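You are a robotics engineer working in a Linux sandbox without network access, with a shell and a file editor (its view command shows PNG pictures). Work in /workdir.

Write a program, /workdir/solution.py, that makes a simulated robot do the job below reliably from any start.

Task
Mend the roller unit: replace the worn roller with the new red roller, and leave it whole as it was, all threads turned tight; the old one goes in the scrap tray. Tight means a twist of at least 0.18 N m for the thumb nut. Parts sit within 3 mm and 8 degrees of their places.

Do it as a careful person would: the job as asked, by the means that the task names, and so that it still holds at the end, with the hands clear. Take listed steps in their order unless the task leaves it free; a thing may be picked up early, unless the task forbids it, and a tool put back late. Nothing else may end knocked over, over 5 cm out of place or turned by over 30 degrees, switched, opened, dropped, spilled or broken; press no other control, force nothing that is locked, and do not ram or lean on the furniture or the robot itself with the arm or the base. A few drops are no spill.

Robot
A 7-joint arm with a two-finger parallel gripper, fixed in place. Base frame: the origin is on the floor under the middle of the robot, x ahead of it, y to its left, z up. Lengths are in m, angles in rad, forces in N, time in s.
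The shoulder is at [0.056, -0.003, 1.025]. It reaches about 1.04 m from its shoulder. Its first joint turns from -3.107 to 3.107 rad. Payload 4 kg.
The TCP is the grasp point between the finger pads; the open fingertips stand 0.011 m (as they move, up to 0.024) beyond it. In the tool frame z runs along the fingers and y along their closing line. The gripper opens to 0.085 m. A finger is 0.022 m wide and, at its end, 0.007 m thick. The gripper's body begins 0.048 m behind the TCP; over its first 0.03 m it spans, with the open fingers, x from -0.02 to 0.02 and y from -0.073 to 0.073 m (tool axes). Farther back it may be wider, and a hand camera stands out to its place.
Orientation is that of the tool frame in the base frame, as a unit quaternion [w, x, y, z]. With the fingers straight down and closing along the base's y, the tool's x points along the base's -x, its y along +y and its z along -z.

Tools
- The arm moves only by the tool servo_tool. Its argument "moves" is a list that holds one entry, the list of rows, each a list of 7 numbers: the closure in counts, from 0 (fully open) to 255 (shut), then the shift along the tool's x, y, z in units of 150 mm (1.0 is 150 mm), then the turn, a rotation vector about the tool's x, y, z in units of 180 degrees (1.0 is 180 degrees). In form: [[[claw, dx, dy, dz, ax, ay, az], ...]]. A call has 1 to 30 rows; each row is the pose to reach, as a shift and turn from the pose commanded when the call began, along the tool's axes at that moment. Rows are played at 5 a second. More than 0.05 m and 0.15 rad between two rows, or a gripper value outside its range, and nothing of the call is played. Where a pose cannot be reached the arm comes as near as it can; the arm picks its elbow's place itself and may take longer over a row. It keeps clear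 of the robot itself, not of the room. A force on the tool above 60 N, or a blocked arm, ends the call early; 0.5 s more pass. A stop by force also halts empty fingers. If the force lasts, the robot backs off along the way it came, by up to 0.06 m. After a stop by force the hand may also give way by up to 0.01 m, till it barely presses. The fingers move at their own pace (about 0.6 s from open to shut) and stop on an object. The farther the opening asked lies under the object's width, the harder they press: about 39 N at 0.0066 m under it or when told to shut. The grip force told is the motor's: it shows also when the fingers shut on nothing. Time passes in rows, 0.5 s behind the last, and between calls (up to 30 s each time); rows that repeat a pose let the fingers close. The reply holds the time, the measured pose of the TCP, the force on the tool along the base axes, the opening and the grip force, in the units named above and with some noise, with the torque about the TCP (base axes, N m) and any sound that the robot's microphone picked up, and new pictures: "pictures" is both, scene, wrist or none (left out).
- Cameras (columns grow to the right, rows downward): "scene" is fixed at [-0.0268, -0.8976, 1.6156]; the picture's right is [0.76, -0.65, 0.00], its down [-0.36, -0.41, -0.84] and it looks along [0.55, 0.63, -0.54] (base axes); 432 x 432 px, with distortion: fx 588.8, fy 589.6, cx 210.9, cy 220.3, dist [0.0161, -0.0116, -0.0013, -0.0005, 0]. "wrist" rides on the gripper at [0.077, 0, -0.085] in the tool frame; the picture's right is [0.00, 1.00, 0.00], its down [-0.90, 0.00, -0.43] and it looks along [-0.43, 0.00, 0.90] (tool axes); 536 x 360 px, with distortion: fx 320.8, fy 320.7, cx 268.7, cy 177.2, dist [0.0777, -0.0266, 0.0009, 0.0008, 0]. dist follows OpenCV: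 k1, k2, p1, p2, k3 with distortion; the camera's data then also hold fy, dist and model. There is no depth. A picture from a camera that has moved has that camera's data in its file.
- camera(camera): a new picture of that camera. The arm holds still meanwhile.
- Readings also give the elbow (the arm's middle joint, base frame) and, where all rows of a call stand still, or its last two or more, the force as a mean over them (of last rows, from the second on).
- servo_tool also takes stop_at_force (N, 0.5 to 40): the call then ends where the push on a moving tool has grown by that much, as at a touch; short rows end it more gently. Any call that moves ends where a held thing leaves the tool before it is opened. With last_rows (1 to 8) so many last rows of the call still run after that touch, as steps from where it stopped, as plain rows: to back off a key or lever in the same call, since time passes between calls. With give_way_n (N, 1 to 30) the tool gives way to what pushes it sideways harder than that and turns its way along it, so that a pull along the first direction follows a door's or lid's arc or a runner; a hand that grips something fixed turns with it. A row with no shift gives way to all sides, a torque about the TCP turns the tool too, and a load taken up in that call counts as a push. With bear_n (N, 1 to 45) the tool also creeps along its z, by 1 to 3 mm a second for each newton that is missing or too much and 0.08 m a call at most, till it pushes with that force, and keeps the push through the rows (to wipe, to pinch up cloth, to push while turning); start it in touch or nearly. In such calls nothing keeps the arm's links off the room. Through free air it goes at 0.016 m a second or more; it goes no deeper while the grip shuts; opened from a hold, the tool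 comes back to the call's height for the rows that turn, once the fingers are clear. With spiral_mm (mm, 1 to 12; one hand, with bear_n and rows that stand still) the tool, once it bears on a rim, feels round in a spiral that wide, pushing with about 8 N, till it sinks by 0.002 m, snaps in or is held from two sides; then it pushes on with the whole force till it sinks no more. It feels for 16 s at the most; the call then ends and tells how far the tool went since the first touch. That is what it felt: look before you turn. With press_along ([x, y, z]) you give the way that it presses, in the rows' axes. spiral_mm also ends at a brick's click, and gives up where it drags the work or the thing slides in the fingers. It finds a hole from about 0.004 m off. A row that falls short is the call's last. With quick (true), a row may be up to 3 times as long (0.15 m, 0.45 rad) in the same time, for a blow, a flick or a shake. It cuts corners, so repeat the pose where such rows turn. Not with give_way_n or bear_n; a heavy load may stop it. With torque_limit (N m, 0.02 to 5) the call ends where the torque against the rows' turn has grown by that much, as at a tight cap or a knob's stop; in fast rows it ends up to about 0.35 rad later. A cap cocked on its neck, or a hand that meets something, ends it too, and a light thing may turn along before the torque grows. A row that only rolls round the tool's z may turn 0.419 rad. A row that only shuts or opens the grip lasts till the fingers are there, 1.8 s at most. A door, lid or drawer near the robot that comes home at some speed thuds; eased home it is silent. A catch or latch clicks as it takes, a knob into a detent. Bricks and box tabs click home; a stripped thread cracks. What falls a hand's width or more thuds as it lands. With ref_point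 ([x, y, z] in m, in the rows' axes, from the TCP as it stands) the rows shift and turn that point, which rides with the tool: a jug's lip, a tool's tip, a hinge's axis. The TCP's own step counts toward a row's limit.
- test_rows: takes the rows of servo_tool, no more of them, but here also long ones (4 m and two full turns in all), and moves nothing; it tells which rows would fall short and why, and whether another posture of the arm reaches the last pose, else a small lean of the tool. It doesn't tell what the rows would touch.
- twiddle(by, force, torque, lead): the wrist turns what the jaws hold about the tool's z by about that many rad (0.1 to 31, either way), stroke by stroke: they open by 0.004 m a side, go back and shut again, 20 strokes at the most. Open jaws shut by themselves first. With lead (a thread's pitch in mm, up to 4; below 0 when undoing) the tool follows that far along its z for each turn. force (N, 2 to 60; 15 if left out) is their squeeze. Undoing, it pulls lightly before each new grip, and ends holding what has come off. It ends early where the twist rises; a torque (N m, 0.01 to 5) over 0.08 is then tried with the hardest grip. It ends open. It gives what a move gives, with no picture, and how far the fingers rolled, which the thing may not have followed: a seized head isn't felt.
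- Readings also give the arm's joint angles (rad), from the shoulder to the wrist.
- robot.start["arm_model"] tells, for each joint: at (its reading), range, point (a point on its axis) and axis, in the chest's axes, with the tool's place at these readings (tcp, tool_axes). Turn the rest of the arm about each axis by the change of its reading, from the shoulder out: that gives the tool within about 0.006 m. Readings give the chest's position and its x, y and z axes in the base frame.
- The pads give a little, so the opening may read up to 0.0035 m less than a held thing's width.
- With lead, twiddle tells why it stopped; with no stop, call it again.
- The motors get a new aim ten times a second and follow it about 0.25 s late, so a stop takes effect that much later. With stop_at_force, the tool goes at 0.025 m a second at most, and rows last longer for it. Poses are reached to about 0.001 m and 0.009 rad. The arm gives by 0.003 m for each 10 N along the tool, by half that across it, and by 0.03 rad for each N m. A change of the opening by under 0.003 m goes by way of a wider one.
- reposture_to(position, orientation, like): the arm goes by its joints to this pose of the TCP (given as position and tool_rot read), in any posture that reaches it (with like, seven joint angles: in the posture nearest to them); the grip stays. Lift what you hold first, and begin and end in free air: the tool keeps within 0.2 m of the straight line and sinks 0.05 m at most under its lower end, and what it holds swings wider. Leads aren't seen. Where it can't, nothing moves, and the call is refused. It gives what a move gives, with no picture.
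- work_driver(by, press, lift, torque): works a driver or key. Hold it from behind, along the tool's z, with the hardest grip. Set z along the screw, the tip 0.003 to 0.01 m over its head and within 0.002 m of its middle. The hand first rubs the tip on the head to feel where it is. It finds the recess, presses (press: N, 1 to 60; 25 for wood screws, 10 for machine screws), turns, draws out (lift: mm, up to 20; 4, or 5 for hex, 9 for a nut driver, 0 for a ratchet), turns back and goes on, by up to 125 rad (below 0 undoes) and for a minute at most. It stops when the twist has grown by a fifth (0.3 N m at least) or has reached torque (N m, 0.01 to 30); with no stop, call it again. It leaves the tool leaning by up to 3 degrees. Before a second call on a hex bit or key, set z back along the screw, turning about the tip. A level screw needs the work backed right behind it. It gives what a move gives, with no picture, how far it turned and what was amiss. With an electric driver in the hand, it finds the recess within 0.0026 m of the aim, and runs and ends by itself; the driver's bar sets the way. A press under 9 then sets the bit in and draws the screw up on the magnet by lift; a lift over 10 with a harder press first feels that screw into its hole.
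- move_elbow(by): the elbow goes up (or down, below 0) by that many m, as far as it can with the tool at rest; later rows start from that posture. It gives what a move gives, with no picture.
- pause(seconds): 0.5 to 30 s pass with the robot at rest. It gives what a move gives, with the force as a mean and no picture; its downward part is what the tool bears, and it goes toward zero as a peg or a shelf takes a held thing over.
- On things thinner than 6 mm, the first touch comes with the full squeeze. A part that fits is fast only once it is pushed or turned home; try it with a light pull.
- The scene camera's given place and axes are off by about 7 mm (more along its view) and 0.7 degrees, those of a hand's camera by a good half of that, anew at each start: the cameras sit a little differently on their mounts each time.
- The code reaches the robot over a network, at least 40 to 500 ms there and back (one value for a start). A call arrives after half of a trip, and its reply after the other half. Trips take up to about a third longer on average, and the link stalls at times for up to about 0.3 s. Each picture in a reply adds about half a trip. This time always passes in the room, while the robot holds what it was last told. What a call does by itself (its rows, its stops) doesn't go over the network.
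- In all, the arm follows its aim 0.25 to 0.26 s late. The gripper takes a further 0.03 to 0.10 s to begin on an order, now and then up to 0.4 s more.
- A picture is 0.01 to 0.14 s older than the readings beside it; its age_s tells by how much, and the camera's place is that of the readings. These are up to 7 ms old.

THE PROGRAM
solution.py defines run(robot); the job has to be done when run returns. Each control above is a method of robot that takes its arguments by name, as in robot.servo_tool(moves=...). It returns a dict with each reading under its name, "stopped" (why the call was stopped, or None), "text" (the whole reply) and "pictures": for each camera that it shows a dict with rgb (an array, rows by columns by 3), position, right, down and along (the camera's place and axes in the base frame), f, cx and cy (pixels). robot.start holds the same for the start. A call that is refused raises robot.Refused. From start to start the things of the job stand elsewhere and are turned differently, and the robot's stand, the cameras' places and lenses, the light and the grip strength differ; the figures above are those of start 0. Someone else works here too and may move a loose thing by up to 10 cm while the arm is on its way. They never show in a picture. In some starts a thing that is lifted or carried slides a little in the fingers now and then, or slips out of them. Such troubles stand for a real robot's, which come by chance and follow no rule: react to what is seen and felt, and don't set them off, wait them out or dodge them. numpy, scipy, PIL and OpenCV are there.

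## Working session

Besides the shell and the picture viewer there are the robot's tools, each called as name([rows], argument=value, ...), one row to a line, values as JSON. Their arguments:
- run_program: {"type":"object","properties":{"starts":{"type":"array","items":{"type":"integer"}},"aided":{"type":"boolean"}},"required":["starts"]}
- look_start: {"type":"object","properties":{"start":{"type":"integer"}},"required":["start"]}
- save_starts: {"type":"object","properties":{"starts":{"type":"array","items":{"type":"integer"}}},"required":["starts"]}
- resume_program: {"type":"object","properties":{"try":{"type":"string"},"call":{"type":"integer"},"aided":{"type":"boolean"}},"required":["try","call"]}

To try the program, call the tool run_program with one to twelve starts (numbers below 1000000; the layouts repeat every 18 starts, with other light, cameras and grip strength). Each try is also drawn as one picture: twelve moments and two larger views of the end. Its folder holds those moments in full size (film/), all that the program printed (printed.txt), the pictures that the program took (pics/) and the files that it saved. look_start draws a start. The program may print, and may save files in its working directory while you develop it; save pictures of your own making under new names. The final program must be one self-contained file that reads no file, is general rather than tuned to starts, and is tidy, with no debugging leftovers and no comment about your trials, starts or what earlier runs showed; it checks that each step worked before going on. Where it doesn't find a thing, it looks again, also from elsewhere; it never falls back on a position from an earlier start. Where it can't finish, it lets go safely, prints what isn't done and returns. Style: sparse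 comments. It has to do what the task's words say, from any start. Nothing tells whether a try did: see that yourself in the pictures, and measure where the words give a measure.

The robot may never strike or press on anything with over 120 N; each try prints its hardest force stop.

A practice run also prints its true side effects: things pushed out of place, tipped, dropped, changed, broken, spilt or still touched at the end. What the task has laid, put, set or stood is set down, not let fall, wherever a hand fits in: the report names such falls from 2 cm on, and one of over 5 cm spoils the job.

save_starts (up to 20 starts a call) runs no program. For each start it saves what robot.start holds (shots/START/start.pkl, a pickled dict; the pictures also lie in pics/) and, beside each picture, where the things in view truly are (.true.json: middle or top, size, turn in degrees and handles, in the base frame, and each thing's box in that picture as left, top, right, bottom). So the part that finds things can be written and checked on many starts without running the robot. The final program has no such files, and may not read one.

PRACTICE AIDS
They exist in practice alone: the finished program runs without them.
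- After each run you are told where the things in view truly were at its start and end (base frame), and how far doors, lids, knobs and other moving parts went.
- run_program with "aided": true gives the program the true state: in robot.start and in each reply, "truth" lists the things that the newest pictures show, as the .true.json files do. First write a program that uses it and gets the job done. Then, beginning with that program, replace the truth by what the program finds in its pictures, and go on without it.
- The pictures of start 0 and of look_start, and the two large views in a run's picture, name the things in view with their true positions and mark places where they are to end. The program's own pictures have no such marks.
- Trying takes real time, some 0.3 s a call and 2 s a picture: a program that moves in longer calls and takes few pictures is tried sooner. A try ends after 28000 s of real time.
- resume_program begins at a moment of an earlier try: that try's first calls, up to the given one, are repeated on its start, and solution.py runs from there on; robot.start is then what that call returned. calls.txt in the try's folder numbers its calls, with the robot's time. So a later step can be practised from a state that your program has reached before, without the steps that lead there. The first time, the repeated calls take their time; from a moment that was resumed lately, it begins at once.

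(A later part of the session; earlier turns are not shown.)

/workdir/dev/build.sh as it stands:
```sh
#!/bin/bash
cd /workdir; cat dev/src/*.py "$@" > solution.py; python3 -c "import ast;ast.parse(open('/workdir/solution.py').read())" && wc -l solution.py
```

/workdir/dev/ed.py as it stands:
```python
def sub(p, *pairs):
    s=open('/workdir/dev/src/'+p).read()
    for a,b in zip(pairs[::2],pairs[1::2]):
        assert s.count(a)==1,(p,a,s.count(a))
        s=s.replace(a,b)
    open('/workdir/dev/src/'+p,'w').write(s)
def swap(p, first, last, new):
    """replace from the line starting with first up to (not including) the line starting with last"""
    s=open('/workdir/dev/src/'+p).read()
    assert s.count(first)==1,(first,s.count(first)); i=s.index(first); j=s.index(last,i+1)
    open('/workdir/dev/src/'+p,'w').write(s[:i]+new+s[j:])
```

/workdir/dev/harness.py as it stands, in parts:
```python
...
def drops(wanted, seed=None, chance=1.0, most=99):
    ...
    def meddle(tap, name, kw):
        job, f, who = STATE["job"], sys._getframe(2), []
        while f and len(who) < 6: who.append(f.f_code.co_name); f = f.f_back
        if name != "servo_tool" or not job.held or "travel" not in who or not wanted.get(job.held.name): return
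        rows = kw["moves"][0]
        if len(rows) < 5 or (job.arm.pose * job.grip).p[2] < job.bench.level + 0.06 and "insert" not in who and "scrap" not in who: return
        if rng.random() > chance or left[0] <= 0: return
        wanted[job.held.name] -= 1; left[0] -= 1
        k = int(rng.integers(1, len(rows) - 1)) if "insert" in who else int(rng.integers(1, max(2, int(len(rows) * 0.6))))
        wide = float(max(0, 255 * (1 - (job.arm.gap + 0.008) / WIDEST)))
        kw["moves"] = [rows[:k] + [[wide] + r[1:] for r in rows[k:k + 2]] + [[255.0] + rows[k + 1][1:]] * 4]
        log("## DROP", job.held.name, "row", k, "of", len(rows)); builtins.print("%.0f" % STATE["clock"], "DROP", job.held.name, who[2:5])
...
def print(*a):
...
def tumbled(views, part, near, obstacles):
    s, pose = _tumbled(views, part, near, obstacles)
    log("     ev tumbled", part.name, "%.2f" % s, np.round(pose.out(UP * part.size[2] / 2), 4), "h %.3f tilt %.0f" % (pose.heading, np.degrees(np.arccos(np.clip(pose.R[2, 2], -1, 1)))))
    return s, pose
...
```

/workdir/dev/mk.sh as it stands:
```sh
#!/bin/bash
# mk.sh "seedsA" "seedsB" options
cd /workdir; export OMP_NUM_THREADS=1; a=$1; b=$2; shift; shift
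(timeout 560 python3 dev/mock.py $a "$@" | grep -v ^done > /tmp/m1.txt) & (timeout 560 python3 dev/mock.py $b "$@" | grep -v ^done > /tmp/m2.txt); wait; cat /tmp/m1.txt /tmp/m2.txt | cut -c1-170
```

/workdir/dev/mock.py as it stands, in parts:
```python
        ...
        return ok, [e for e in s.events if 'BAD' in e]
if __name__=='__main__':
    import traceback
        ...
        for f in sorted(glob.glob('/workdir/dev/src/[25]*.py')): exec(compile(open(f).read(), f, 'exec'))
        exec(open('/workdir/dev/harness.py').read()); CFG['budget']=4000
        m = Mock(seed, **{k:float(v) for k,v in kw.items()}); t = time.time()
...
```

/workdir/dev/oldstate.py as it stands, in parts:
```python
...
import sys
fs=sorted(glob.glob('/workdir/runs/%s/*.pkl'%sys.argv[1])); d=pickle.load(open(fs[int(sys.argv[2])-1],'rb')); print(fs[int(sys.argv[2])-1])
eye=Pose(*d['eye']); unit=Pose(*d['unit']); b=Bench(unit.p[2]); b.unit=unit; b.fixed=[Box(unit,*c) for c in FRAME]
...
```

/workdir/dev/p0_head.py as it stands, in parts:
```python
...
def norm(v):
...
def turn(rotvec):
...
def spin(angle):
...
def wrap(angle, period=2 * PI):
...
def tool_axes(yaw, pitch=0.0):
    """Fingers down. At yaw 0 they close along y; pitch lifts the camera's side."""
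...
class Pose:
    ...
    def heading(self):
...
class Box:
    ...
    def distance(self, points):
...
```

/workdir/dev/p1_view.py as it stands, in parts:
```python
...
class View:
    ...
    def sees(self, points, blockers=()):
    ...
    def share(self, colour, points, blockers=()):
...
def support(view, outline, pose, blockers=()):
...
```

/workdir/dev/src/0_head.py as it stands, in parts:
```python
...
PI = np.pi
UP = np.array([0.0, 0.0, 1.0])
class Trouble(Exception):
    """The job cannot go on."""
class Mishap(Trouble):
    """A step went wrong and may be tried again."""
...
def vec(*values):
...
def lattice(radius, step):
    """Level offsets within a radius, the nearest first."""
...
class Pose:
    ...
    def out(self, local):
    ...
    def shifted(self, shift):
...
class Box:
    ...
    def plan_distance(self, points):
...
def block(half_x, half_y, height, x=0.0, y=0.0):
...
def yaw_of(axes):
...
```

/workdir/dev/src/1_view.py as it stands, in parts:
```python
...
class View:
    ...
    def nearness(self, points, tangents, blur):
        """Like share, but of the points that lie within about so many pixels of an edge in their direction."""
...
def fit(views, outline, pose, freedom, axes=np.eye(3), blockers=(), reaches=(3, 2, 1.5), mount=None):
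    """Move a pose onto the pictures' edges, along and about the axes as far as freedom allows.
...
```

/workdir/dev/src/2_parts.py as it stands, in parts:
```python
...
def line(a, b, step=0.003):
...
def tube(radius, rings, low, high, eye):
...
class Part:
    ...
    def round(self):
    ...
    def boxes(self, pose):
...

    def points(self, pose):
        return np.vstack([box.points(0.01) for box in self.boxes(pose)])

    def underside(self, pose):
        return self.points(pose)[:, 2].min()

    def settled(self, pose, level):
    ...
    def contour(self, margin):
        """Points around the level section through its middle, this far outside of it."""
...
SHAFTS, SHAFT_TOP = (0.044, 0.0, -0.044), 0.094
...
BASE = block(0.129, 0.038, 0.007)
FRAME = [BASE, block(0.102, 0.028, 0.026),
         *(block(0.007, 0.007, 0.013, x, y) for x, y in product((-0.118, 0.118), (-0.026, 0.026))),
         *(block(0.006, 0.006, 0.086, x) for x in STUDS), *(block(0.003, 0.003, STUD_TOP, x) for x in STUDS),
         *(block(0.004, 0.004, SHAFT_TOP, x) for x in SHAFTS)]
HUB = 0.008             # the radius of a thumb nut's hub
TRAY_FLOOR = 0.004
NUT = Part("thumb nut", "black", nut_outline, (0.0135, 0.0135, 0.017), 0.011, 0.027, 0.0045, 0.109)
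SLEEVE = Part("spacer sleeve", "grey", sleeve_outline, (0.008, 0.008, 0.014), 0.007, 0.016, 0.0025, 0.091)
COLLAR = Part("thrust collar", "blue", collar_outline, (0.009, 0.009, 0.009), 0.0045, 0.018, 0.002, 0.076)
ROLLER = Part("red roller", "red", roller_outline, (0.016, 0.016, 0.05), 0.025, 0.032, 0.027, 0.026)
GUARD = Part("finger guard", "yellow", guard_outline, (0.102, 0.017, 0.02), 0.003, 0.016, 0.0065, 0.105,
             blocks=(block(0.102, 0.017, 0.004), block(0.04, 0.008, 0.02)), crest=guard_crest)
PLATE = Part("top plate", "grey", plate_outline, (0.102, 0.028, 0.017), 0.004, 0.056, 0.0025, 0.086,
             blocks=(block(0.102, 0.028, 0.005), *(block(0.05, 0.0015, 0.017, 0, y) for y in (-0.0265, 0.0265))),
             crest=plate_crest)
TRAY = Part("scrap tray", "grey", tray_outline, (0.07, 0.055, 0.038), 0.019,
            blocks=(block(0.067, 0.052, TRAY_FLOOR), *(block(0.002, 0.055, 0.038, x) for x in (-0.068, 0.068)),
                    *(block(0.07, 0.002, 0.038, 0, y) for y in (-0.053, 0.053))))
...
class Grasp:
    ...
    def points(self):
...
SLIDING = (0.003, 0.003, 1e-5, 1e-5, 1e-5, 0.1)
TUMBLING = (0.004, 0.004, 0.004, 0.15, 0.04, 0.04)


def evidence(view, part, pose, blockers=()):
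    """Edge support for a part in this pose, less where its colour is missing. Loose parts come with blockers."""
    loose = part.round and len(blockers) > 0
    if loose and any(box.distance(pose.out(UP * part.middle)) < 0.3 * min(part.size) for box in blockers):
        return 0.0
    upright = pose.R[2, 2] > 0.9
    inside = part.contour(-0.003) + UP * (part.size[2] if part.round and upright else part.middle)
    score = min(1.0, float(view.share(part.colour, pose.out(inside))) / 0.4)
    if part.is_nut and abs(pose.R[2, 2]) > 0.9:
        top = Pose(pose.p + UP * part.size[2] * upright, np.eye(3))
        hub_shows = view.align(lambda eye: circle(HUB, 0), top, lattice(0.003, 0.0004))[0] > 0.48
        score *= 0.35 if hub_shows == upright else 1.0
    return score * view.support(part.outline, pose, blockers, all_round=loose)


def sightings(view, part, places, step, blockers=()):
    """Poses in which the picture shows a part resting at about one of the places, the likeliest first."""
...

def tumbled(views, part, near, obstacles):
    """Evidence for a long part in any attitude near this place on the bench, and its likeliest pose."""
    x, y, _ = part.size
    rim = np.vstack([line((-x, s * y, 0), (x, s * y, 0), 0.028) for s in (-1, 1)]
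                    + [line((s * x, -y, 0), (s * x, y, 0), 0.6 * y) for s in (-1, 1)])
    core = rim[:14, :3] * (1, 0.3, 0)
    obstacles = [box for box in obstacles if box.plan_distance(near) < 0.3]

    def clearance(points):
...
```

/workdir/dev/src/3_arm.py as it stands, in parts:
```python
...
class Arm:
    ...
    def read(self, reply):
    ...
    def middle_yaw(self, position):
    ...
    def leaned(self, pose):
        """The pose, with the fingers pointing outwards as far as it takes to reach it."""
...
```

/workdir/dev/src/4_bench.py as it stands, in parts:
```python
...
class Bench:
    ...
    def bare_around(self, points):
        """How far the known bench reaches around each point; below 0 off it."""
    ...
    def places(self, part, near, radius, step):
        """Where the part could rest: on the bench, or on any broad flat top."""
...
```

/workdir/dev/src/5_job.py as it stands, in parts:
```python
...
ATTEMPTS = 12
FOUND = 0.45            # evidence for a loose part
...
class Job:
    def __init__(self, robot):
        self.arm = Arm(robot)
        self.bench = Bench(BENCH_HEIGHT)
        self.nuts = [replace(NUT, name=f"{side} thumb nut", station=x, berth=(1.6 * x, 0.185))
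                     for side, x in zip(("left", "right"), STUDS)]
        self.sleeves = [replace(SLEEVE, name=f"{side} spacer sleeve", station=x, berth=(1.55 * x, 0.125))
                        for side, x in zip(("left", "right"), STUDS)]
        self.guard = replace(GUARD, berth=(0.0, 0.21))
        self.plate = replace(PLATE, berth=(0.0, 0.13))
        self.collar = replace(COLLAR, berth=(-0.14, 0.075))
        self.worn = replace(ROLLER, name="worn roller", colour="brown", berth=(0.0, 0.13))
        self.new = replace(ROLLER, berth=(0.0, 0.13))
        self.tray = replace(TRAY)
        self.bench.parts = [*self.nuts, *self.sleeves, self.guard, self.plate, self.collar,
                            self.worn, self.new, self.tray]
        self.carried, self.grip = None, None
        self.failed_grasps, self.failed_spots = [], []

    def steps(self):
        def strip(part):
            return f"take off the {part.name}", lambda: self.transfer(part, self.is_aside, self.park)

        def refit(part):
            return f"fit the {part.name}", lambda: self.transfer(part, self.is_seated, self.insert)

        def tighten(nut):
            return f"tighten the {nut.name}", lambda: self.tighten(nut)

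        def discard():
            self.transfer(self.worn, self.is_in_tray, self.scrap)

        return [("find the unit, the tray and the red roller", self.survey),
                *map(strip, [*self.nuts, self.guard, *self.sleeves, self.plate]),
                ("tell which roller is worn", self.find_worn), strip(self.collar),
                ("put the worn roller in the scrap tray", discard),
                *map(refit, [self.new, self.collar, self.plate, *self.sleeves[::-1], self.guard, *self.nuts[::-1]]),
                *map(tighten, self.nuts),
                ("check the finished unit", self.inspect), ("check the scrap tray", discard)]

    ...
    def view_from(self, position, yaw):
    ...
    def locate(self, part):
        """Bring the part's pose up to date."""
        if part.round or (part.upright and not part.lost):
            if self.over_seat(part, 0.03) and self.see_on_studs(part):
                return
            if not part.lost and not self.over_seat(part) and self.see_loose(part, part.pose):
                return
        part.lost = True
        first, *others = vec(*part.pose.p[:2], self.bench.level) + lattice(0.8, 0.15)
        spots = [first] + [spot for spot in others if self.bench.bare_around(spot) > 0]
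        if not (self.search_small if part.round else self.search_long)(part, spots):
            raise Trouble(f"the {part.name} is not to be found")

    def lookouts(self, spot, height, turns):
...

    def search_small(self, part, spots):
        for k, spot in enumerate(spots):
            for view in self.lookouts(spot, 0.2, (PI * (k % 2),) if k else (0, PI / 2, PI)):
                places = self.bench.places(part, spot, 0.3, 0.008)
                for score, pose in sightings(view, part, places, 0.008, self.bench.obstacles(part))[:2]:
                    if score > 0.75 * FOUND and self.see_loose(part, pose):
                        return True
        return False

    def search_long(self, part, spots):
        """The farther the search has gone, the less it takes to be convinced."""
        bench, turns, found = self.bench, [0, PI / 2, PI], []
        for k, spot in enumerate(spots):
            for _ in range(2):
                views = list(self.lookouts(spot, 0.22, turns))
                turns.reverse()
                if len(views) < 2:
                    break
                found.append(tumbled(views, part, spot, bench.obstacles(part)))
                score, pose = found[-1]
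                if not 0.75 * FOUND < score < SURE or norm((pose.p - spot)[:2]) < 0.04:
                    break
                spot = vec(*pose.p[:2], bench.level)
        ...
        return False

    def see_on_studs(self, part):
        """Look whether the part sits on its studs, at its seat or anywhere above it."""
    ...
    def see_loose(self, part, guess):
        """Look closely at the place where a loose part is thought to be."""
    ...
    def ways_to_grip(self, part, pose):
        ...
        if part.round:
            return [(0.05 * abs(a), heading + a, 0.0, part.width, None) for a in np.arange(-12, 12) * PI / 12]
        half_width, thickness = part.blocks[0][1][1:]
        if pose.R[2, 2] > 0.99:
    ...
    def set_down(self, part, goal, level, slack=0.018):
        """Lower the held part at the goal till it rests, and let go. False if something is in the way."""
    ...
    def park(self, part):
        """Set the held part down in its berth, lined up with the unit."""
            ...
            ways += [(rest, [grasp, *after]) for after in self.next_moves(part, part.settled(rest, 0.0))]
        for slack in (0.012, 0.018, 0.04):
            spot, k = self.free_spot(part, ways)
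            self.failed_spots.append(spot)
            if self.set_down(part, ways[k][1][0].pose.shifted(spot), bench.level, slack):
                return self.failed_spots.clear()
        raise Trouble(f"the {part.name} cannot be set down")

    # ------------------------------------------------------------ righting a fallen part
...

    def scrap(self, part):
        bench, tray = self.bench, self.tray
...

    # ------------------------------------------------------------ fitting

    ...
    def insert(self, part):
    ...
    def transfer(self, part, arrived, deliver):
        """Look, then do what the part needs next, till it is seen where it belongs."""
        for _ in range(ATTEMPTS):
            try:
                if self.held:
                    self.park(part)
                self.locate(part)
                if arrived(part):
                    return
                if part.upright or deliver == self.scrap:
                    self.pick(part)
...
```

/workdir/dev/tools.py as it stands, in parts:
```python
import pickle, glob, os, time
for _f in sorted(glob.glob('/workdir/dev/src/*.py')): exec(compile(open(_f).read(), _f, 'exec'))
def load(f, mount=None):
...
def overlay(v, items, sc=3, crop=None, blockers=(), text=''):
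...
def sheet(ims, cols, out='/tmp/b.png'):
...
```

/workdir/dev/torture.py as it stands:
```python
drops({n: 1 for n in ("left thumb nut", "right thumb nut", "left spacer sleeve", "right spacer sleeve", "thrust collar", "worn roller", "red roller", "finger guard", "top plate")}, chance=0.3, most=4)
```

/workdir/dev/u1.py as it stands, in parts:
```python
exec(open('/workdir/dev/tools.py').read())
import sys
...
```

```bash
cd /workdir; rm -rf dev/src_v2; cp -r dev/src dev/src_v2; cp /tmp/s12_*.st dev/; cat > /tmp/e.py <<'E'
import sys; sys.path.insert(0,'/workdir/dev')
from ed import *
J='5_job.py'; P='2_parts.py'; A='3_arm.py'
s=open('/workdir/dev/src/'+P).read(); i=s.index('def tumbled(')
s=s[:i]+'''def skeleton(part):
    """A few points of its outline and of its core, about the middle of the flange or of the round body."""
    x, y, z = part.size
    if part.round:
        rim = tube(x, [], part.middle - z, z - part.middle, vec(1, 0, 1))
        rim = rim[np.linspace(0, len(rim) - 1, 30).astype(int)]
        return rim, 0.7 * rim[::2, :3]
    rim = np.vstack([line((-x, s * y, 0), (x, s * y, 0), 0.028) for s in (-1, 1)]
                    + [line((s * x, -y, 0), (s * x, y, 0), 0.6 * y) for s in (-1, 1)])
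    return rim, rim[:14, :3] * (1, 0.3, 0)


def facing(axes, sights):
    """For each axis, the rows of a frame that has it as z and leans towards the line of sight with its x."""
    axes = axes * np.sign((axes * sights).sum(1, keepdims=True))
    sides = np.cross(axes, sights)
    sides /= norm(sides)[:, None]
    return np.stack([np.cross(sides, axes), sides, axes], axis=1)


def rough_frames(views, part, near, clearance):
    """A random search for the frames of the part's skeleton that best match the pictures."""
    rim, core = skeleton(part)

    def merit(states, blur=None):
        """A state is a position, with roll, slope and heading."""
        axes, middles = Rotation.from_euler("xyz", states[:, 3:]).as_matrix().transpose(0, 2, 1), states[:, None, :3]
        colour, edges = [], []
        for view in views:
            if part.round:
                axes = facing(axes[:, 2], view.cam.p - states[:, :3])
            colour.append(view.share(part.colour, middles + core @ axes))
            edges.append(view.nearness(middles + rim[:, :3] @ axes, rim[:, 3:] @ axes, blur) if blur else 1.0)
        score = np.minimum(np.mean(colour, axis=0), 0.7 if part.round else 1.0) * np.mean(edges, axis=0)
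        return score * (1 + 60 * np.clip(clearance(middles + core @ axes).min(1), -0.01, 0) if blur else 1.0)

    random = np.random.default_rng(0)
    states = random.uniform(-1, 1, (120000, 6)) * (0.15, 0.15, 1, PI / 2, 0.9, PI / 2)
    states[:, 4] *= random.random(len(states)) ** 3
    states[:, 2] = np.abs(part.size[0] * np.sin(states[:, 4])) + part.middle + 0.135 * np.abs(states[:, 2]) ** 2.5
    states[:, :3] += near
    states = states[np.argsort(-merit(states))[:20000]]
    stride = vec(0.0008, 0.0008, 0.0008, 0.03, 0.008, 0.008) * (vec(0.5, 0.5, 0.5, 1.5, 4, 4) if part.round else 1)
    for step, blur in enumerate(np.geomspace(8 if part.round else 12, 2, 14)):
        states = states[np.argsort(-merit(states, blur))[:max(60, int(500 * 0.75 ** step))]]
        steps = random.normal(0, blur, (len(states), 24, 6)) * stride * (random.random((len(states), 24, 6)) < 0.5)
        tries = np.concatenate([states[:, None], states[:, None] + steps], axis=1)
        states = tries[np.arange(len(tries)), merit(tries.reshape(-1, 6), blur).reshape(-1, 25).argmax(1)]
    frames = []
    for state in states[np.argsort(-merit(states, 2))]:
        frame = Pose(state[:3], Rotation.from_euler("xyz", state[3:]).as_matrix())
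        if all(norm(frame.p - other.p) > 0.008 or abs(frame.R[:, 2] @ other.R[:, 2]) < 0.97 for other in frames):
            frames.append(frame)
    return frames[:5]


def tumbled(views, part, near, obstacles):
    """Evidence for a part in any attitude near this place on the bench, and its likeliest pose."""
    obstacles, found = [box for box in obstacles if box.plan_distance(near) < 0.3], []
    freedom = (0.004, 0.004, 0.004, 0.15, *((0.15, 1e-5) if part.round else (0.04, 0.04)))

    def clearance(points):
        return np.min([points[..., 2] - near[2], *(box.distance(points) for box in obstacles)], axis=0)

    for frame in rough_frames(views, part, near, clearance):
        pair = [fit(views, part.outline, frame * Pose(-axes[:, 2] * part.middle, axes), freedom, frame.R, obstacles,
                    (5, 3, 2, 1.5)) for axes in (np.eye(3), turn([PI, 0, 0]))]
        up = max(pair, key=lambda pose: pose.R[2, 2])
        if part.crest and up.R[2, 2] > 0.85:
            crest_shows = np.mean([view.support(part.crest, up, obstacles) for view in views]) > 0.7
            pair = [pose for pose in pair if crest_shows == (pose is up)]
        for pose in [up] if part.round and not part.is_nut else pair:
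            score = np.mean([evidence(view, part, pose, obstacles) for view in views])
            # It neither floats nor sinks into anything.
            amiss = max(abs(clearance(part.points(pose)).min()) - 0.003, 0)
            found.append((score * (1 - 30 * min(amiss, 0.01)), pose))
    score, pose = max(found, key=lambda item: item[0])
    # Of the poses that look alike, the one with y upwards; a round part then has a level x.
    x, y, _ = pose.R[2]
    return score, Pose(pose.p, pose.R @ spin(np.arctan2(-x, y) if part.round else PI * (y < 0)))
'''
open('/workdir/dev/src/'+P,'w').write(s)
sub(P,'''TUMBLING = (0.004, 0.004, 0.004, 0.15, 0.04, 0.04)
''','','''    def points(self, pose):
        return np.vstack([box.points(0.01) for box in self.boxes(pose)])
''','''    def points(self, pose):
        if self.round:
            ring = np.array([spin(a)[:, 0] for a in np.arange(16) * PI / 8] + [np.zeros(3)]) * self.size[0]
            return pose.out(np.vstack([ring + UP * z for z in np.linspace(0, self.size[2], 4)]))
        return np.vstack([box.points(0.01) for box in self.boxes(pose)])
''','''    if loose and any(box.distance(pose.out(UP * part.middle)) < 0.3 * min(part.size) for box in blockers):
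        return 0.0
''','''    solids = [box for box in blockers if max(box.half[:2]) > 0.005]
    if loose and any(box.distance(pose.out(UP * part.middle)) < 0.3 * min(part.size) for box in solids):
        return 0.0
''')
E
python3 /tmp/e.py; cat > dev/v6.py <<'E'
"""tumbled on every triple of lookouts (and what truth says): v6.py RUN FIRSTPIC NAME"""
exec(open('/workdir/dev/tools.py').read())
import sys
PROTO={'thumb nut':NUT,'spacer sleeve':SLEEVE,'thrust collar':COLLAR,'red roller':ROLLER,'worn roller':replace(ROLLER,colour='brown'),'finger guard':GUARD,'top plate':PLATE,'scrap tray':TRAY}
def proto(n): return PROTO[n.replace('left ','').replace('right ','')]
def scene(v, name):
    d=v.extra; unit=Pose(*d['unit']); st=d['parts'].get('worn roller')
    ob=[Box(unit,*c) for c in FRAME+[block(.012,.012,.085,x) for x in SHAFTS if not st or x!=st[3]]]
    for n,(p,R,lost,_) in d['parts'].items():
        if n!=name and not lost: ob+=proto(n).boxes(Pose(p,R))
    return unit, ob
def case(run, first, name, n=3):
    vs=[load(f) for f in sorted(glob.glob('/workdir/runs/%s/*.pkl'%run))[first-1:first-1+n]]
    unit,ob=scene(vs[0],name); P=proto(name); t0=time.time()
    s,pose=tumbled(vs,P,vec(*vs[0].tool.p[:2],unit.p[2]),ob)
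    tr={(tuple(t['centre']),t['tilt']) for v in vs for t in v.truth or [] if t['name'] in name and 'centre' in t}
    print(run,first,name,'%.2f'%s,np.round(pose.out(UP*P.size[2]/2),4),'tilt %.0f'%np.degrees(np.arccos(pose.R[2,2])),[round(evidence(v,P,pose,ob),2) for v in vs],'| true',tr,'%.1fs'%(time.time()-t0),flush=True)
    return [overlay(v,[(P.outline,pose)],sc=3,crop=(pose.p,60),blockers=ob) for v in vs]
if __name__=='__main__':
    ims=[]
    for a in sys.argv[1:]:
        run,first,name=a.split(':'); ims+=case(run,int(first),name.replace('_',' '))
    sheet(ims,3)
E
for r in 4 6 9 14; do echo $r $(ls runs/025_start$r/*lookouts.pkl | xargs -n1 basename | cut -c1-3 | head -12); done; export OMP_NUM_THREADS=1;  python3 dev/v6.py 025_start4:28:worn_roller 025_start6:12:left_thumb_nut 025_start4:28:red_roller
```

```text
4 014 028 029 030 031 032 033 034 035 036 037 038
6 012 013 014 015 016 017 018 019 020 021 022 023
9 014 024 033 041
14 017 018 019 020 021 022 023 024 025 037 059
025_start4 28 worn roller 0.84 [ 0.657  -0.0094  0.8478] tilt 11 [0.84, 0.86, 0.85] | true {((0.657, -0.009, 0.849), 12)} 5.2s
025_start6 12 left thumb nut 0.06 [ 0.6836 -0.0351  0.7639] tilt 8 [0.07, 0.08, 0.03] | true {((0.71, -0.238, 0.857), 0), ((0.117, -0.044, 0.014), 64)} 5.0s
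025_start4 28 red roller 0.00 [0.7745 0.0892 0.8586] tilt 65 [-0.0, 0.0, -0.0] | true {((0.672, -0.32, 0.765), 0)} 5.0s
```

```bash
cd /workdir; cat > /tmp/e.py <<'E'
import sys; sys.path.insert(0,'/workdir/dev')
from ed import *
J='5_job.py'; P='2_parts.py'; A='3_arm.py'
sub(P,'''        if part.crest and up.R[2, 2] > 0.85:
            crest_shows = np.mean([view.support(part.crest, up, obstacles) for view in views]) > 0.7
            pair = [pose for pose in pair if crest_shows == (pose is up)]
        for pose in [up] if part.round and not part.is_nut else pair:
            score = np.mean([evidence(view, part, pose, obstacles) for view in views])
''','''        for pose in [up] if part.round and not part.is_nut else pair:
            score = np.mean([evidence(view, part, pose, obstacles) for view in views])
            if part.crest and up.R[2, 2] > 0.85:
                crest_shows = np.mean([view.support(part.crest, up, obstacles) for view in views]) > 0.7
                score *= 1.0 if crest_shows == (pose is up) else 0.8
''')
swap(J,'    def search_small(','    def search_long(','''    def search_small(self, part, spots):
        """On the bench it lies flat, but on the unit it may be caught at any angle."""
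        bench, obstacles = self.bench, self.bench.obstacles(part)
        for k, spot in enumerate(spots):
            by_unit, views = Box(bench.unit, *BASE).plan_distance(spot) < 0.06, []
            for view in self.lookouts(spot, 0.2, (0, PI / 2, PI) if by_unit or k == 0 else (PI * (k % 2),)):
                views.append(view)
                for score, pose in sightings(view, part, bench.places(part, spot, 0.3, 0.008), 0.008, obstacles)[:2]:
                    if score > 0.75 * FOUND and self.see_loose(part, pose):
                        return True
            if len(views) > 1:
                score, pose = tumbled(views, part, spot, obstacles)
                if score > 0.75 * FOUND and self.see_loose(part, pose):
                    return True
            if k == 0 and by_unit and self.see_on_studs(part):
                return True
        return False

''')
sub(J,'if self.bench.bare_around(spot) > 0]','if self.bench.bare_around(spot) > 0.04]',
'''            return [(0.05 * abs(a), heading + a, 0.0, part.width, None) for a in np.arange(-12, 12) * PI / 12]
''','''            # A nut is best gripped as the wrist will hold it at the stud.
            usual = heading + PI * part.is_nut
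            return [(0.05 * abs(a) + 3 * abs(spin(usual + a)[:, 1] @ pose.R[:, 2]), usual + a, 0.0, part.width, None)
                    for a in np.arange(-12, 12) * PI / 12]
''','''        for slack in (0.012, 0.018, 0.04):
''','''        ways.sort(key=lambda way: abs(wrap(yaw_of(way[1][0].pose.R) - self.arm.now[3])))
        for slack in (0.012, 0.018, 0.04):
''','''        for _ in range(ATTEMPTS):
            try:
                if self.held:
                    self.park(part)
                self.locate(part)
                if arrived(part):
                    return
''','''        fallen = False
        for _ in range(ATTEMPTS):
            try:
                if self.held:
                    self.park(part)
                self.locate(part)
                # A part that has fallen into place is still taken up and set down properly.
                if arrived(part) and not fallen:
                    return
                fallen = False
''','''                    self.failed_spots.clear()
        raise''','''                    self.failed_spots.clear()
                    fallen = True
        raise''',
'''            self.transfer(self.worn, self.is_in_tray, self.scrap)

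''','''            self.transfer(self.worn, self.is_in_tray, self.scrap)

        def check_tray():
            self.find_tray()
            discard()

''','("check the scrap tray", discard)','("check the scrap tray", check_tray)')
swap(J,'    def scrap(self, part):','    # ------------------------------------------------------------ fitting','''    # ------------------------------------------------------------ the scrap tray

    def find_tray(self):
        bench, tray = self.bench, self.tray
        for x, y, turned in ((0, 0, 0), (-0.08, 0, 0), (0.08, 0, 0), (0, 0, PI), (0, 0.08, PI / 2)):
            view = self.view_from(tray.pose.p + bench.unit.R @ vec(x, y, 0.19), bench.unit.heading + turned)
            found = sightings(view, tray, bench.places(tray, tray.pose.p, 0.15, 0.008), 0.008, bench.fixed)
            if found and found[0][0] > FOUND and view.sees(found[0][1].out(tray.contour(0))).mean() > 0.7:
                tray.pose = found[0][1]
                return
        raise Trouble("the scrap tray is not to be found")

    def scrap(self, part):
        self.find_tray()
        tray = self.tray.pose
        # The fingers open along the tray's length.
        yaws = [tray.heading + side * PI / 2 for side in (-1, 1)]
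        yaw = min(yaws, key=lambda yaw: abs(wrap(yaw - self.arm.middle_yaw(tray.p))))
        goal = self.arm.leaned(Pose(tray.p + UP * 0.12, tool_axes(yaw))).shifted(-UP * 0.06)
        if not self.set_down(part, goal, self.bench.level + TRAY_FLOOR):
            raise Mishap("it does not go into the tray")

''')
E
python3 /tmp/e.py; grep -n "def places" -A14 dev/src/4_bench.py | head -20; export OMP_NUM_THREADS=1; (python3 dev/v2.py 10 11 12 13 14 > /tmp/o1 2>&1 &  python3 dev/v2.py 15 16 17 18 > /tmp/o2 2>&1; wait); cat /tmp/o1 /tmp/o2
```

```text
43:    def places(self, part, near, radius, step):
44-        """Where the part could rest: on the bench, or on any broad flat top."""
45-        obstacles = self.obstacles(part)
46-        grid = lattice(radius, step) + vec(near[0], near[1], self.level)
47-        places = [grid[self.bare_around(grid) > -0.01]]
48-        for box in obstacles:
49-            if part.round and box.half[0] > 0.05 and box.half[1] > 0.015:
50-                places.append(grid[box.plan_distance(grid) < 0] + UP * (box.top - self.level))
51-        places = np.vstack(places)
52-        for box in obstacles:
53-            places = places[box.distance(places + UP * 0.003) > 0.002]
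54-        return places
55-
56-    def seat(self, part):
57-        return self.unit * Pose(vec(part.station, 0, part.seat), np.eye(3))
10 0.97 [ 0.5927 -0.0658  0.7526] tilt 173 head 94 | true [0.593, -0.066, 0.752] 174 -86.0 4.0s
11 0.98 [ 0.5643 -0.0948  0.75  ] tilt 179 head 110 | true [0.564, -0.095, 0.748] 180 -70.0 3.8s
12 0.94 [ 0.5167 -0.0756  0.7502] tilt 178 head 65 | true [0.517, -0.076, 0.748] 180 -115.0 3.7s
13 0.87 [ 0.6597 -0.1003  0.8352] tilt 1 head -90 | true [0.66, -0.1, 0.834] 0 -90.0 4.8s
14 0.97 [ 0.5643 -0.0947  0.75  ] tilt 179 head 110 | true [0.564, -0.095, 0.748] 180 -70.0 3.6s
15 0.93 [ 0.6597 -0.1002  0.8555] tilt 0 head -90 | true [0.66, -0.1, 0.855] 0 -90.0 4.8s
16 0.91 [ 0.5545 -0.0806  0.7522] tilt 120 head 72 | true [0.555, -0.08, 0.752] 119 -108.0 4.5s
17 0.87 [ 0.6422 -0.0999  0.8504] tilt 63 head -90 | true [0.642, -0.1, 0.851] 63 -90.0 4.5s
18 0.98 [ 0.5714 -0.1007  0.751 ] tilt 179 head 94 | true [0.571, -0.101, 0.75] 180 -86.0 3.8s
```

```bash
cd /workdir; cat > /tmp/e.py <<'E'
import sys; sys.path.insert(0,'/workdir/dev')
from ed import *
J='5_job.py'
sub(J,'sightings(view, tray, bench.places(tray, tray.pose.p, 0.15, 0.008), 0.008, bench.fixed)','sightings(view, tray, tray.pose.p + lattice(0.15, 0.008), 0.008, bench.fixed)')
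s=open('/workdir/dev/harness.py').read()
s=s.replace('''        wide = float(''','''        if rng.random() < 0.35: k = len(rows) - 1 - int(rng.integers(0, 3)) if "insert" in who else int(rng.integers(0, 3))
        rows = rows + [rows[-1]] * 2
        wide = float(''').replace('''kw["moves"] = [rows[:k] + [[wide] + r[1:] for r in rows[k:k + 2]] + [[255.0] + rows[k + 1][1:]] * 4]''','''kw["moves"] = [rows[:k] + [[wide] + r[1:] for r in rows[k:k + 2]] + [[255.0] + rows[k + 1][1:]] * 4]''')
open('/workdir/dev/harness.py','w').write(s)
E
python3 /tmp/e.py; sed -i 's/chance=0.3, most=4/chance=0.4, most=6/' dev/torture.py; sed -i 's/drops({n: 1 for/drops({n: 2 for/' dev/torture.py; export OMP_NUM_THREADS=1; dev/mk.sh "1" "5" drop=0.02 slide=0.0 move=0.03 2>&1 | grep "SEED\|Error\|Stopped" | cut -c1-200; dev/build.sh dev/harness.py dev/torture.py
```

```text
2654 Stopped: the left spacer sleeve is not to be found
SEED 1 (False, ['BAD crash: hit leaflet', 'BAD crash: hit leaflet', 'BAD crash: hit leaflet', 'BAD crash: hit leaflet', 'BAD let fall sleeve 0.006', 'BAD let fall sleeve 
SEED 5 (np.True_, []) clock 1123 calls 533 pics 71 real 56
1844 solution.py
```

```bash
cd /workdir; grep -v "^done" /tmp/m1.txt | cut -c1-130 | head -50; sed -n 200,260p dev/mock.py | cut -c1-260
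```

```text
69 [mock] moved tray
487 [mock] slipped worn
487 [mock] landed worn at [-0.001 -0.068  0.   ] R22 1.0
488 worn roller: it slipped out of the fingers
524 [mock] slipped worn
524 [mock] landed worn at [ 0.193 -0.018  0.016] R22 0.0
528 worn roller: it slipped out of the fingers
552 [mock] slipped worn
552 [mock] landed worn at [ 0.398 -0.013  0.004] R22 1.0
554 worn roller: it slipped out of the fingers
579 [mock] slipped worn
579 [mock] landed worn at [ 0.43  -0.045  0.004] R22 1.0
583 worn roller: it slipped out of the fingers
604 [mock] slipped worn
604 [mock] landed worn at [ 0.303 -0.046  0.016] R22 0.0
606 worn roller: it slipped out of the fingers
637 [mock] slipped worn
637 [mock] landed worn at [ 0.428 -0.044  0.004] R22 1.0
639 worn roller: it slipped out of the fingers
655 [mock] slipped worn
655 [mock] landed worn at [ 0.426 -0.042  0.004] R22 1.0
657 worn roller: it slipped out of the fingers
676 [mock] slipped worn
676 [mock] landed worn at [ 0.327 -0.031  0.016] R22 0.0
678 worn roller: it slipped out of the fingers
733 [mock] slipped red
733 [mock] landed red at [-0.117  0.105  0.016] R22 0.0
735 red roller: it slipped out of the fingers
780 [mock] slipped red
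780 [mock] landed red at [-0.174  0.135  0.016] R22 0.0
784 red roller: it slipped out of the fingers
927 [mock] slipped sleeve
927 [mock] landed sleeve at [-0.125  0.088  0.008] R22 0.0
929 right spacer sleeve: it slipped out of the fingers
1062 [mock] slipped sleeve
1062 [mock] landed sleeve at [0.093 0.069 0.008] R22 0.0
1064 left spacer sleeve: it slipped out of the fingers
1270 [mock] moved nut
1302 [mock] BAD crash: hit leaflet
1307 left spacer sleeve: the hand met something on its way
1463 [mock] moved nut
1567 [mock] BAD crash: hit leaflet
1572 left spacer sleeve: the hand met something on its way
1832 [mock] BAD crash: hit leaflet
1837 left spacer sleeve: the hand met something on its way
2073 [mock] BAD crash: hit leaflet
2078 left spacer sleeve: the hand met something on its way
2180 [mock] BAD let fall sleeve 0.006
2180 [mock] landed sleeve at [0.13  0.132 0.008] R22 0.0
2239 [mock] BAD let fall sleeve 0.006
        return s.reply(why, pictures=='wrist')
    def twiddle(s, by, force, torque, lead):
        g = s.gap; s.claw(0); o = s.held; s.clock += 5
        if not o or o.thread is None: s.note('BAD twiddle on nothing'); return s.reply(None)
        o.thread -= by/2/PI*.001; done = o.thread<-torque/3600; o.thread = max(o.thread,-torque/3600); o.pose.p[2] = LEVEL+NUT.seat+o.thread; s.claw(.0416)
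        return s.reply('the twist at the wrist rose to the torque asked for' if done else None)
    def verdict(s):
        ok = all(o.station is not None for o in s.objs if o.kind not in ('worn','tray')) and all(o.thread is not None and o.thread<-.18/3600 for o in s.objs[:2]) and norm((s.objs[7].pose.p-s.objs[8].pose.p)[:2])<.05
        return ok, [e for e in s.events if 'BAD' in e]
if __name__=='__main__':
    import traceback
    kw = dict(a.split('=') for a in sys.argv[1:] if '=' in a)
    for seed in [int(a) for a in sys.argv[1:] if '=' not in a]:
        os.makedirs('/tmp/mock%d'%seed, exist_ok=True); os.chdir('/tmp/mock%d'%seed); os.system('rm -f *.pkl')
        for f in sorted(glob.glob('/workdir/dev/src/[25]*.py')): exec(compile(open(f).read(), f, 'exec'))
        exec(open('/workdir/dev/harness.py').read()); CFG['budget']=4000
        m = Mock(seed, **{k:float(v) for k,v in kw.items()}); t = time.time()
        try: run(m)
        except Exception: traceback.print_exc(file=sys.stdout); cv2.imwrite('/tmp/mock_%d.png'%seed, m.render()['rgb'][:,:,::-1])
        builtins.print('SEED', seed, m.verdict(), 'clock %.0f calls %d pics %d real %.0f'%(m.clock, m.calls, m.pics, time.time()-t), flush=True)
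```

```bash
cd /tmp/mock1; awk '/^[0-9]+ [0-9.]+ /{t=$2} t>=1060 && t<=1125' log.txt | sed 's/J\[[^]]*\]//; s/ F \[.*gap/ gap/; s/\(PIC [^ ]*\) .*\(sleeve [^;]*\).*/\1 \2/' | cut -c1-170 | head -40; grep -B1 -m1 "met something" log.txt | cut -c1-200; python3 - <<'E'
import pickle,glob
d=pickle.load(open(sorted(glob.glob('/tmp/mock1/*.pkl'))[-1],'rb')); print(d['unit'][0])
E
```

```text
518 1060.2 fingers<close_on<pick<transfer 2  [0.537, 0.1311, 0.7664] yaw 1.557 tilt 0.000  gap 0.014988258845739979 0  None
519 1062.2 feel<lift<pick<transfer 6 {'stop_at_force': 8} [0.537, 0.1311, 0.7864] yaw 1.557 tilt 0.000  gap 0.014988258845739979 0  None
## 1062 call 519 [mock] slipped sleeve
## 1062 call 519 [mock] landed sleeve at [0.093 0.069 0.008] R22 0.0
520 1064.4 travel<insert<transfer 12  [0.5991, 0.1059, 0.8769] yaw 1.557 tilt 0.000  gap 0 0 STOP held thing left held thing left
## 1064 call 520 left spacer sleeve: it slipped out of the fingers
521 1065.6 fingers<spread<lookouts<search_small<locate 2  [0.5991, 0.1059, 0.8769] yaw 1.557 tilt 0.000  gap 0.0855 0  None
522 1067.6 travel<lookouts<search_small<locate<transfer 6  [0.5991, 0.1058, 0.9397] yaw 1.557 tilt 0.000  gap 0.0855 0  None
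523 1068.6 look<lookouts<search_small<locate<transfer 1 {'pictures': 'wrist'} [0.5991, 0.1058, 0.9397] yaw 1.557 tilt 0.000  gap 0.0855 0  None
   PIC 079_lookouts sleeve [0.5926 0.0862 0.7479] y2.36 t0.0
524 1072.8 travel<lookouts<search_small<locate<transfer 17  [0.5991, 0.1058, 0.9397] yaw 3.127 tilt 0.000  gap 0.0855 0  None
525 1073.8 look<lookouts<search_small<locate<transfer 1 {'pictures': 'wrist'} [0.5991, 0.1058, 0.9397] yaw 3.127 tilt 0.000  gap 0.0855 0  None
   PIC 080_lookouts sleeve [0.5926 0.0862 0.7479] y2.36 t0.0
526 1078.0 travel<lookouts<search_small<locate<transfer 17  [0.5991, 0.1058, 0.9397] yaw -1.585 tilt 0.000  gap 0.0855 0  None
527 1079.0 look<lookouts<search_small<locate<transfer 1 {'pictures': 'wrist'} [0.5991, 0.1058, 0.9397] yaw -1.585 tilt 0.000  gap 0.0855 0  None
   PIC 081_lookouts sleeve [0.5926 0.0862 0.7479] y2.36 t0.0
     ev tumbled left spacer sleeve 0.36 [0.5982 0.0918 0.7476] h -0.787 tilt 90
528 1080.2 fingers<spread<see_loose<search_small<locate 2  [0.5991, 0.1058, 0.9397] yaw -1.585 tilt 0.000  gap 0.04 0  None
529 1083.0 travel<see_loose<search_small<locate<transfer 10  [0.5944, 0.0956, 0.8577] yaw -0.787 tilt 0.360  gap 0.04 0  None
530 1084.0 look<see_loose<search_small<locate<transfer 1 {'pictures': 'wrist'} [0.5944, 0.0956, 0.8577] yaw -0.787 tilt 0.360  gap 0.04 0  None
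   PIC 082_see_loose sleeve [0.5926 0.0862 0.7479] y2.36 t0.0
     ev see_loose left spacer sleeve 0.29 [0.6034 0.0966 0.7476] h -0.815 up 0.01
     ev sightings left spacer sleeve 0.26 [0.591  0.0965 0.7477] h 0.780 up 0.00
531 1085.2 fingers<spread<see_on_studs<search_small<locate 2  [0.5944, 0.0956, 0.8577] yaw -0.787 tilt 0.360  gap 0.030000000000000002 0  None
532 1090.8 travel<see_on_studs<search_small<locate<transfer 24  [0.6371, 0.086, 0.8919] yaw 2.979 tilt 0.130  gap 0.030000000000000002 0  None
533 1094.4 travel<see_on_studs<search_small<locate<transfer 14  [0.6612, 0.0806, 0.8924] yaw 1.557 tilt 0.000  gap 0.030000000000000002 0  None
534 1095.4 look<see_on_studs<search_small<locate<transfer 1 {'pictures': 'wrist'} [0.6612, 0.0806, 0.8924] yaw 1.557 tilt 0.000  gap 0.030000000000000002 0  None
   PIC 083_see_on_studs sleeve [0.5926 0.0862 0.7479] y2.36 t0.0
     ev see_on_studs left spacer sleeve 0.04 [0.6613 0.0806 0.8449] h 1.557 up 1.00
535 1101.0 travel<see_on_studs<search_small<locate<transfer 24  [0.6612, 0.0806, 0.8924] yaw -2.235 tilt 0.000  gap 0.030000000000000002 0  None
536 1103.2 travel<see_on_studs<search_small<locate<transfer 7  [0.6613, 0.0806, 0.8924] yaw -1.585 tilt 0.000  gap 0.030000000000000002 0  None
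537 1104.2 look<see_on_studs<search_small<locate<transfer 1 {'pictures': 'wrist'} [0.6613, 0.0806, 0.8924] yaw -1.585 tilt 0.000  gap 0.030000000000000002 0  None
   PIC 084_see_on_studs sleeve [0.5926 0.0862 0.7479] y2.36 t0.0
     ev see_on_studs left spacer sleeve 0.13 [0.6611 0.0805 0.8457] h 1.557 up 1.00
538 1105.4 fingers<spread<lookouts<search_small<locate 2  [0.6613, 0.0806, 0.8924] yaw -1.585 tilt 0.000  gap 0.0855 0  None
539 1111.0 travel<lookouts<search_small<locate<transfer 24  [0.612, -0.0183, 0.9316] yaw 2.207 tilt 0.000  gap 0.0855 0  None
540 1113.2 travel<lookouts<search_small<locate<transfer 7  [0.5991, -0.0442, 0.9397] yaw 1.557 tilt 0.000  gap 0.0855 0  None
541 1114.2 look<lookouts<search_small<locate<transfer 1 {'pictures': 'wrist'} [0.5991, -0.0442, 0.9397] yaw 1.557 tilt 0.000  gap 0.0855 0  None
   PIC 085_lookouts sleeve [0.5926 0.0862 0.7479] y2.36 t0.0
     ev sightings left spacer sleeve 0.64 [0.5921 0.0854 0.7477] h 2.373 up -0.00
619 1307.0 feel<rise<travel<lookouts<search_small 5 {'stop_at_force': 20} [0.8909, -0.1612, 0.9787] yaw 1.769 tilt 0.540 J[0.0 0.0 0.0 0.0 0.0 0.0 -1.2] F [0, 0, 0] M [0, 0, 0] gap 0.0855 0  None
## 1307 call 619 left spacer sleeve: the hand met something on its way
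[ 0.65997673 -0.00741949  0.73970248]
```

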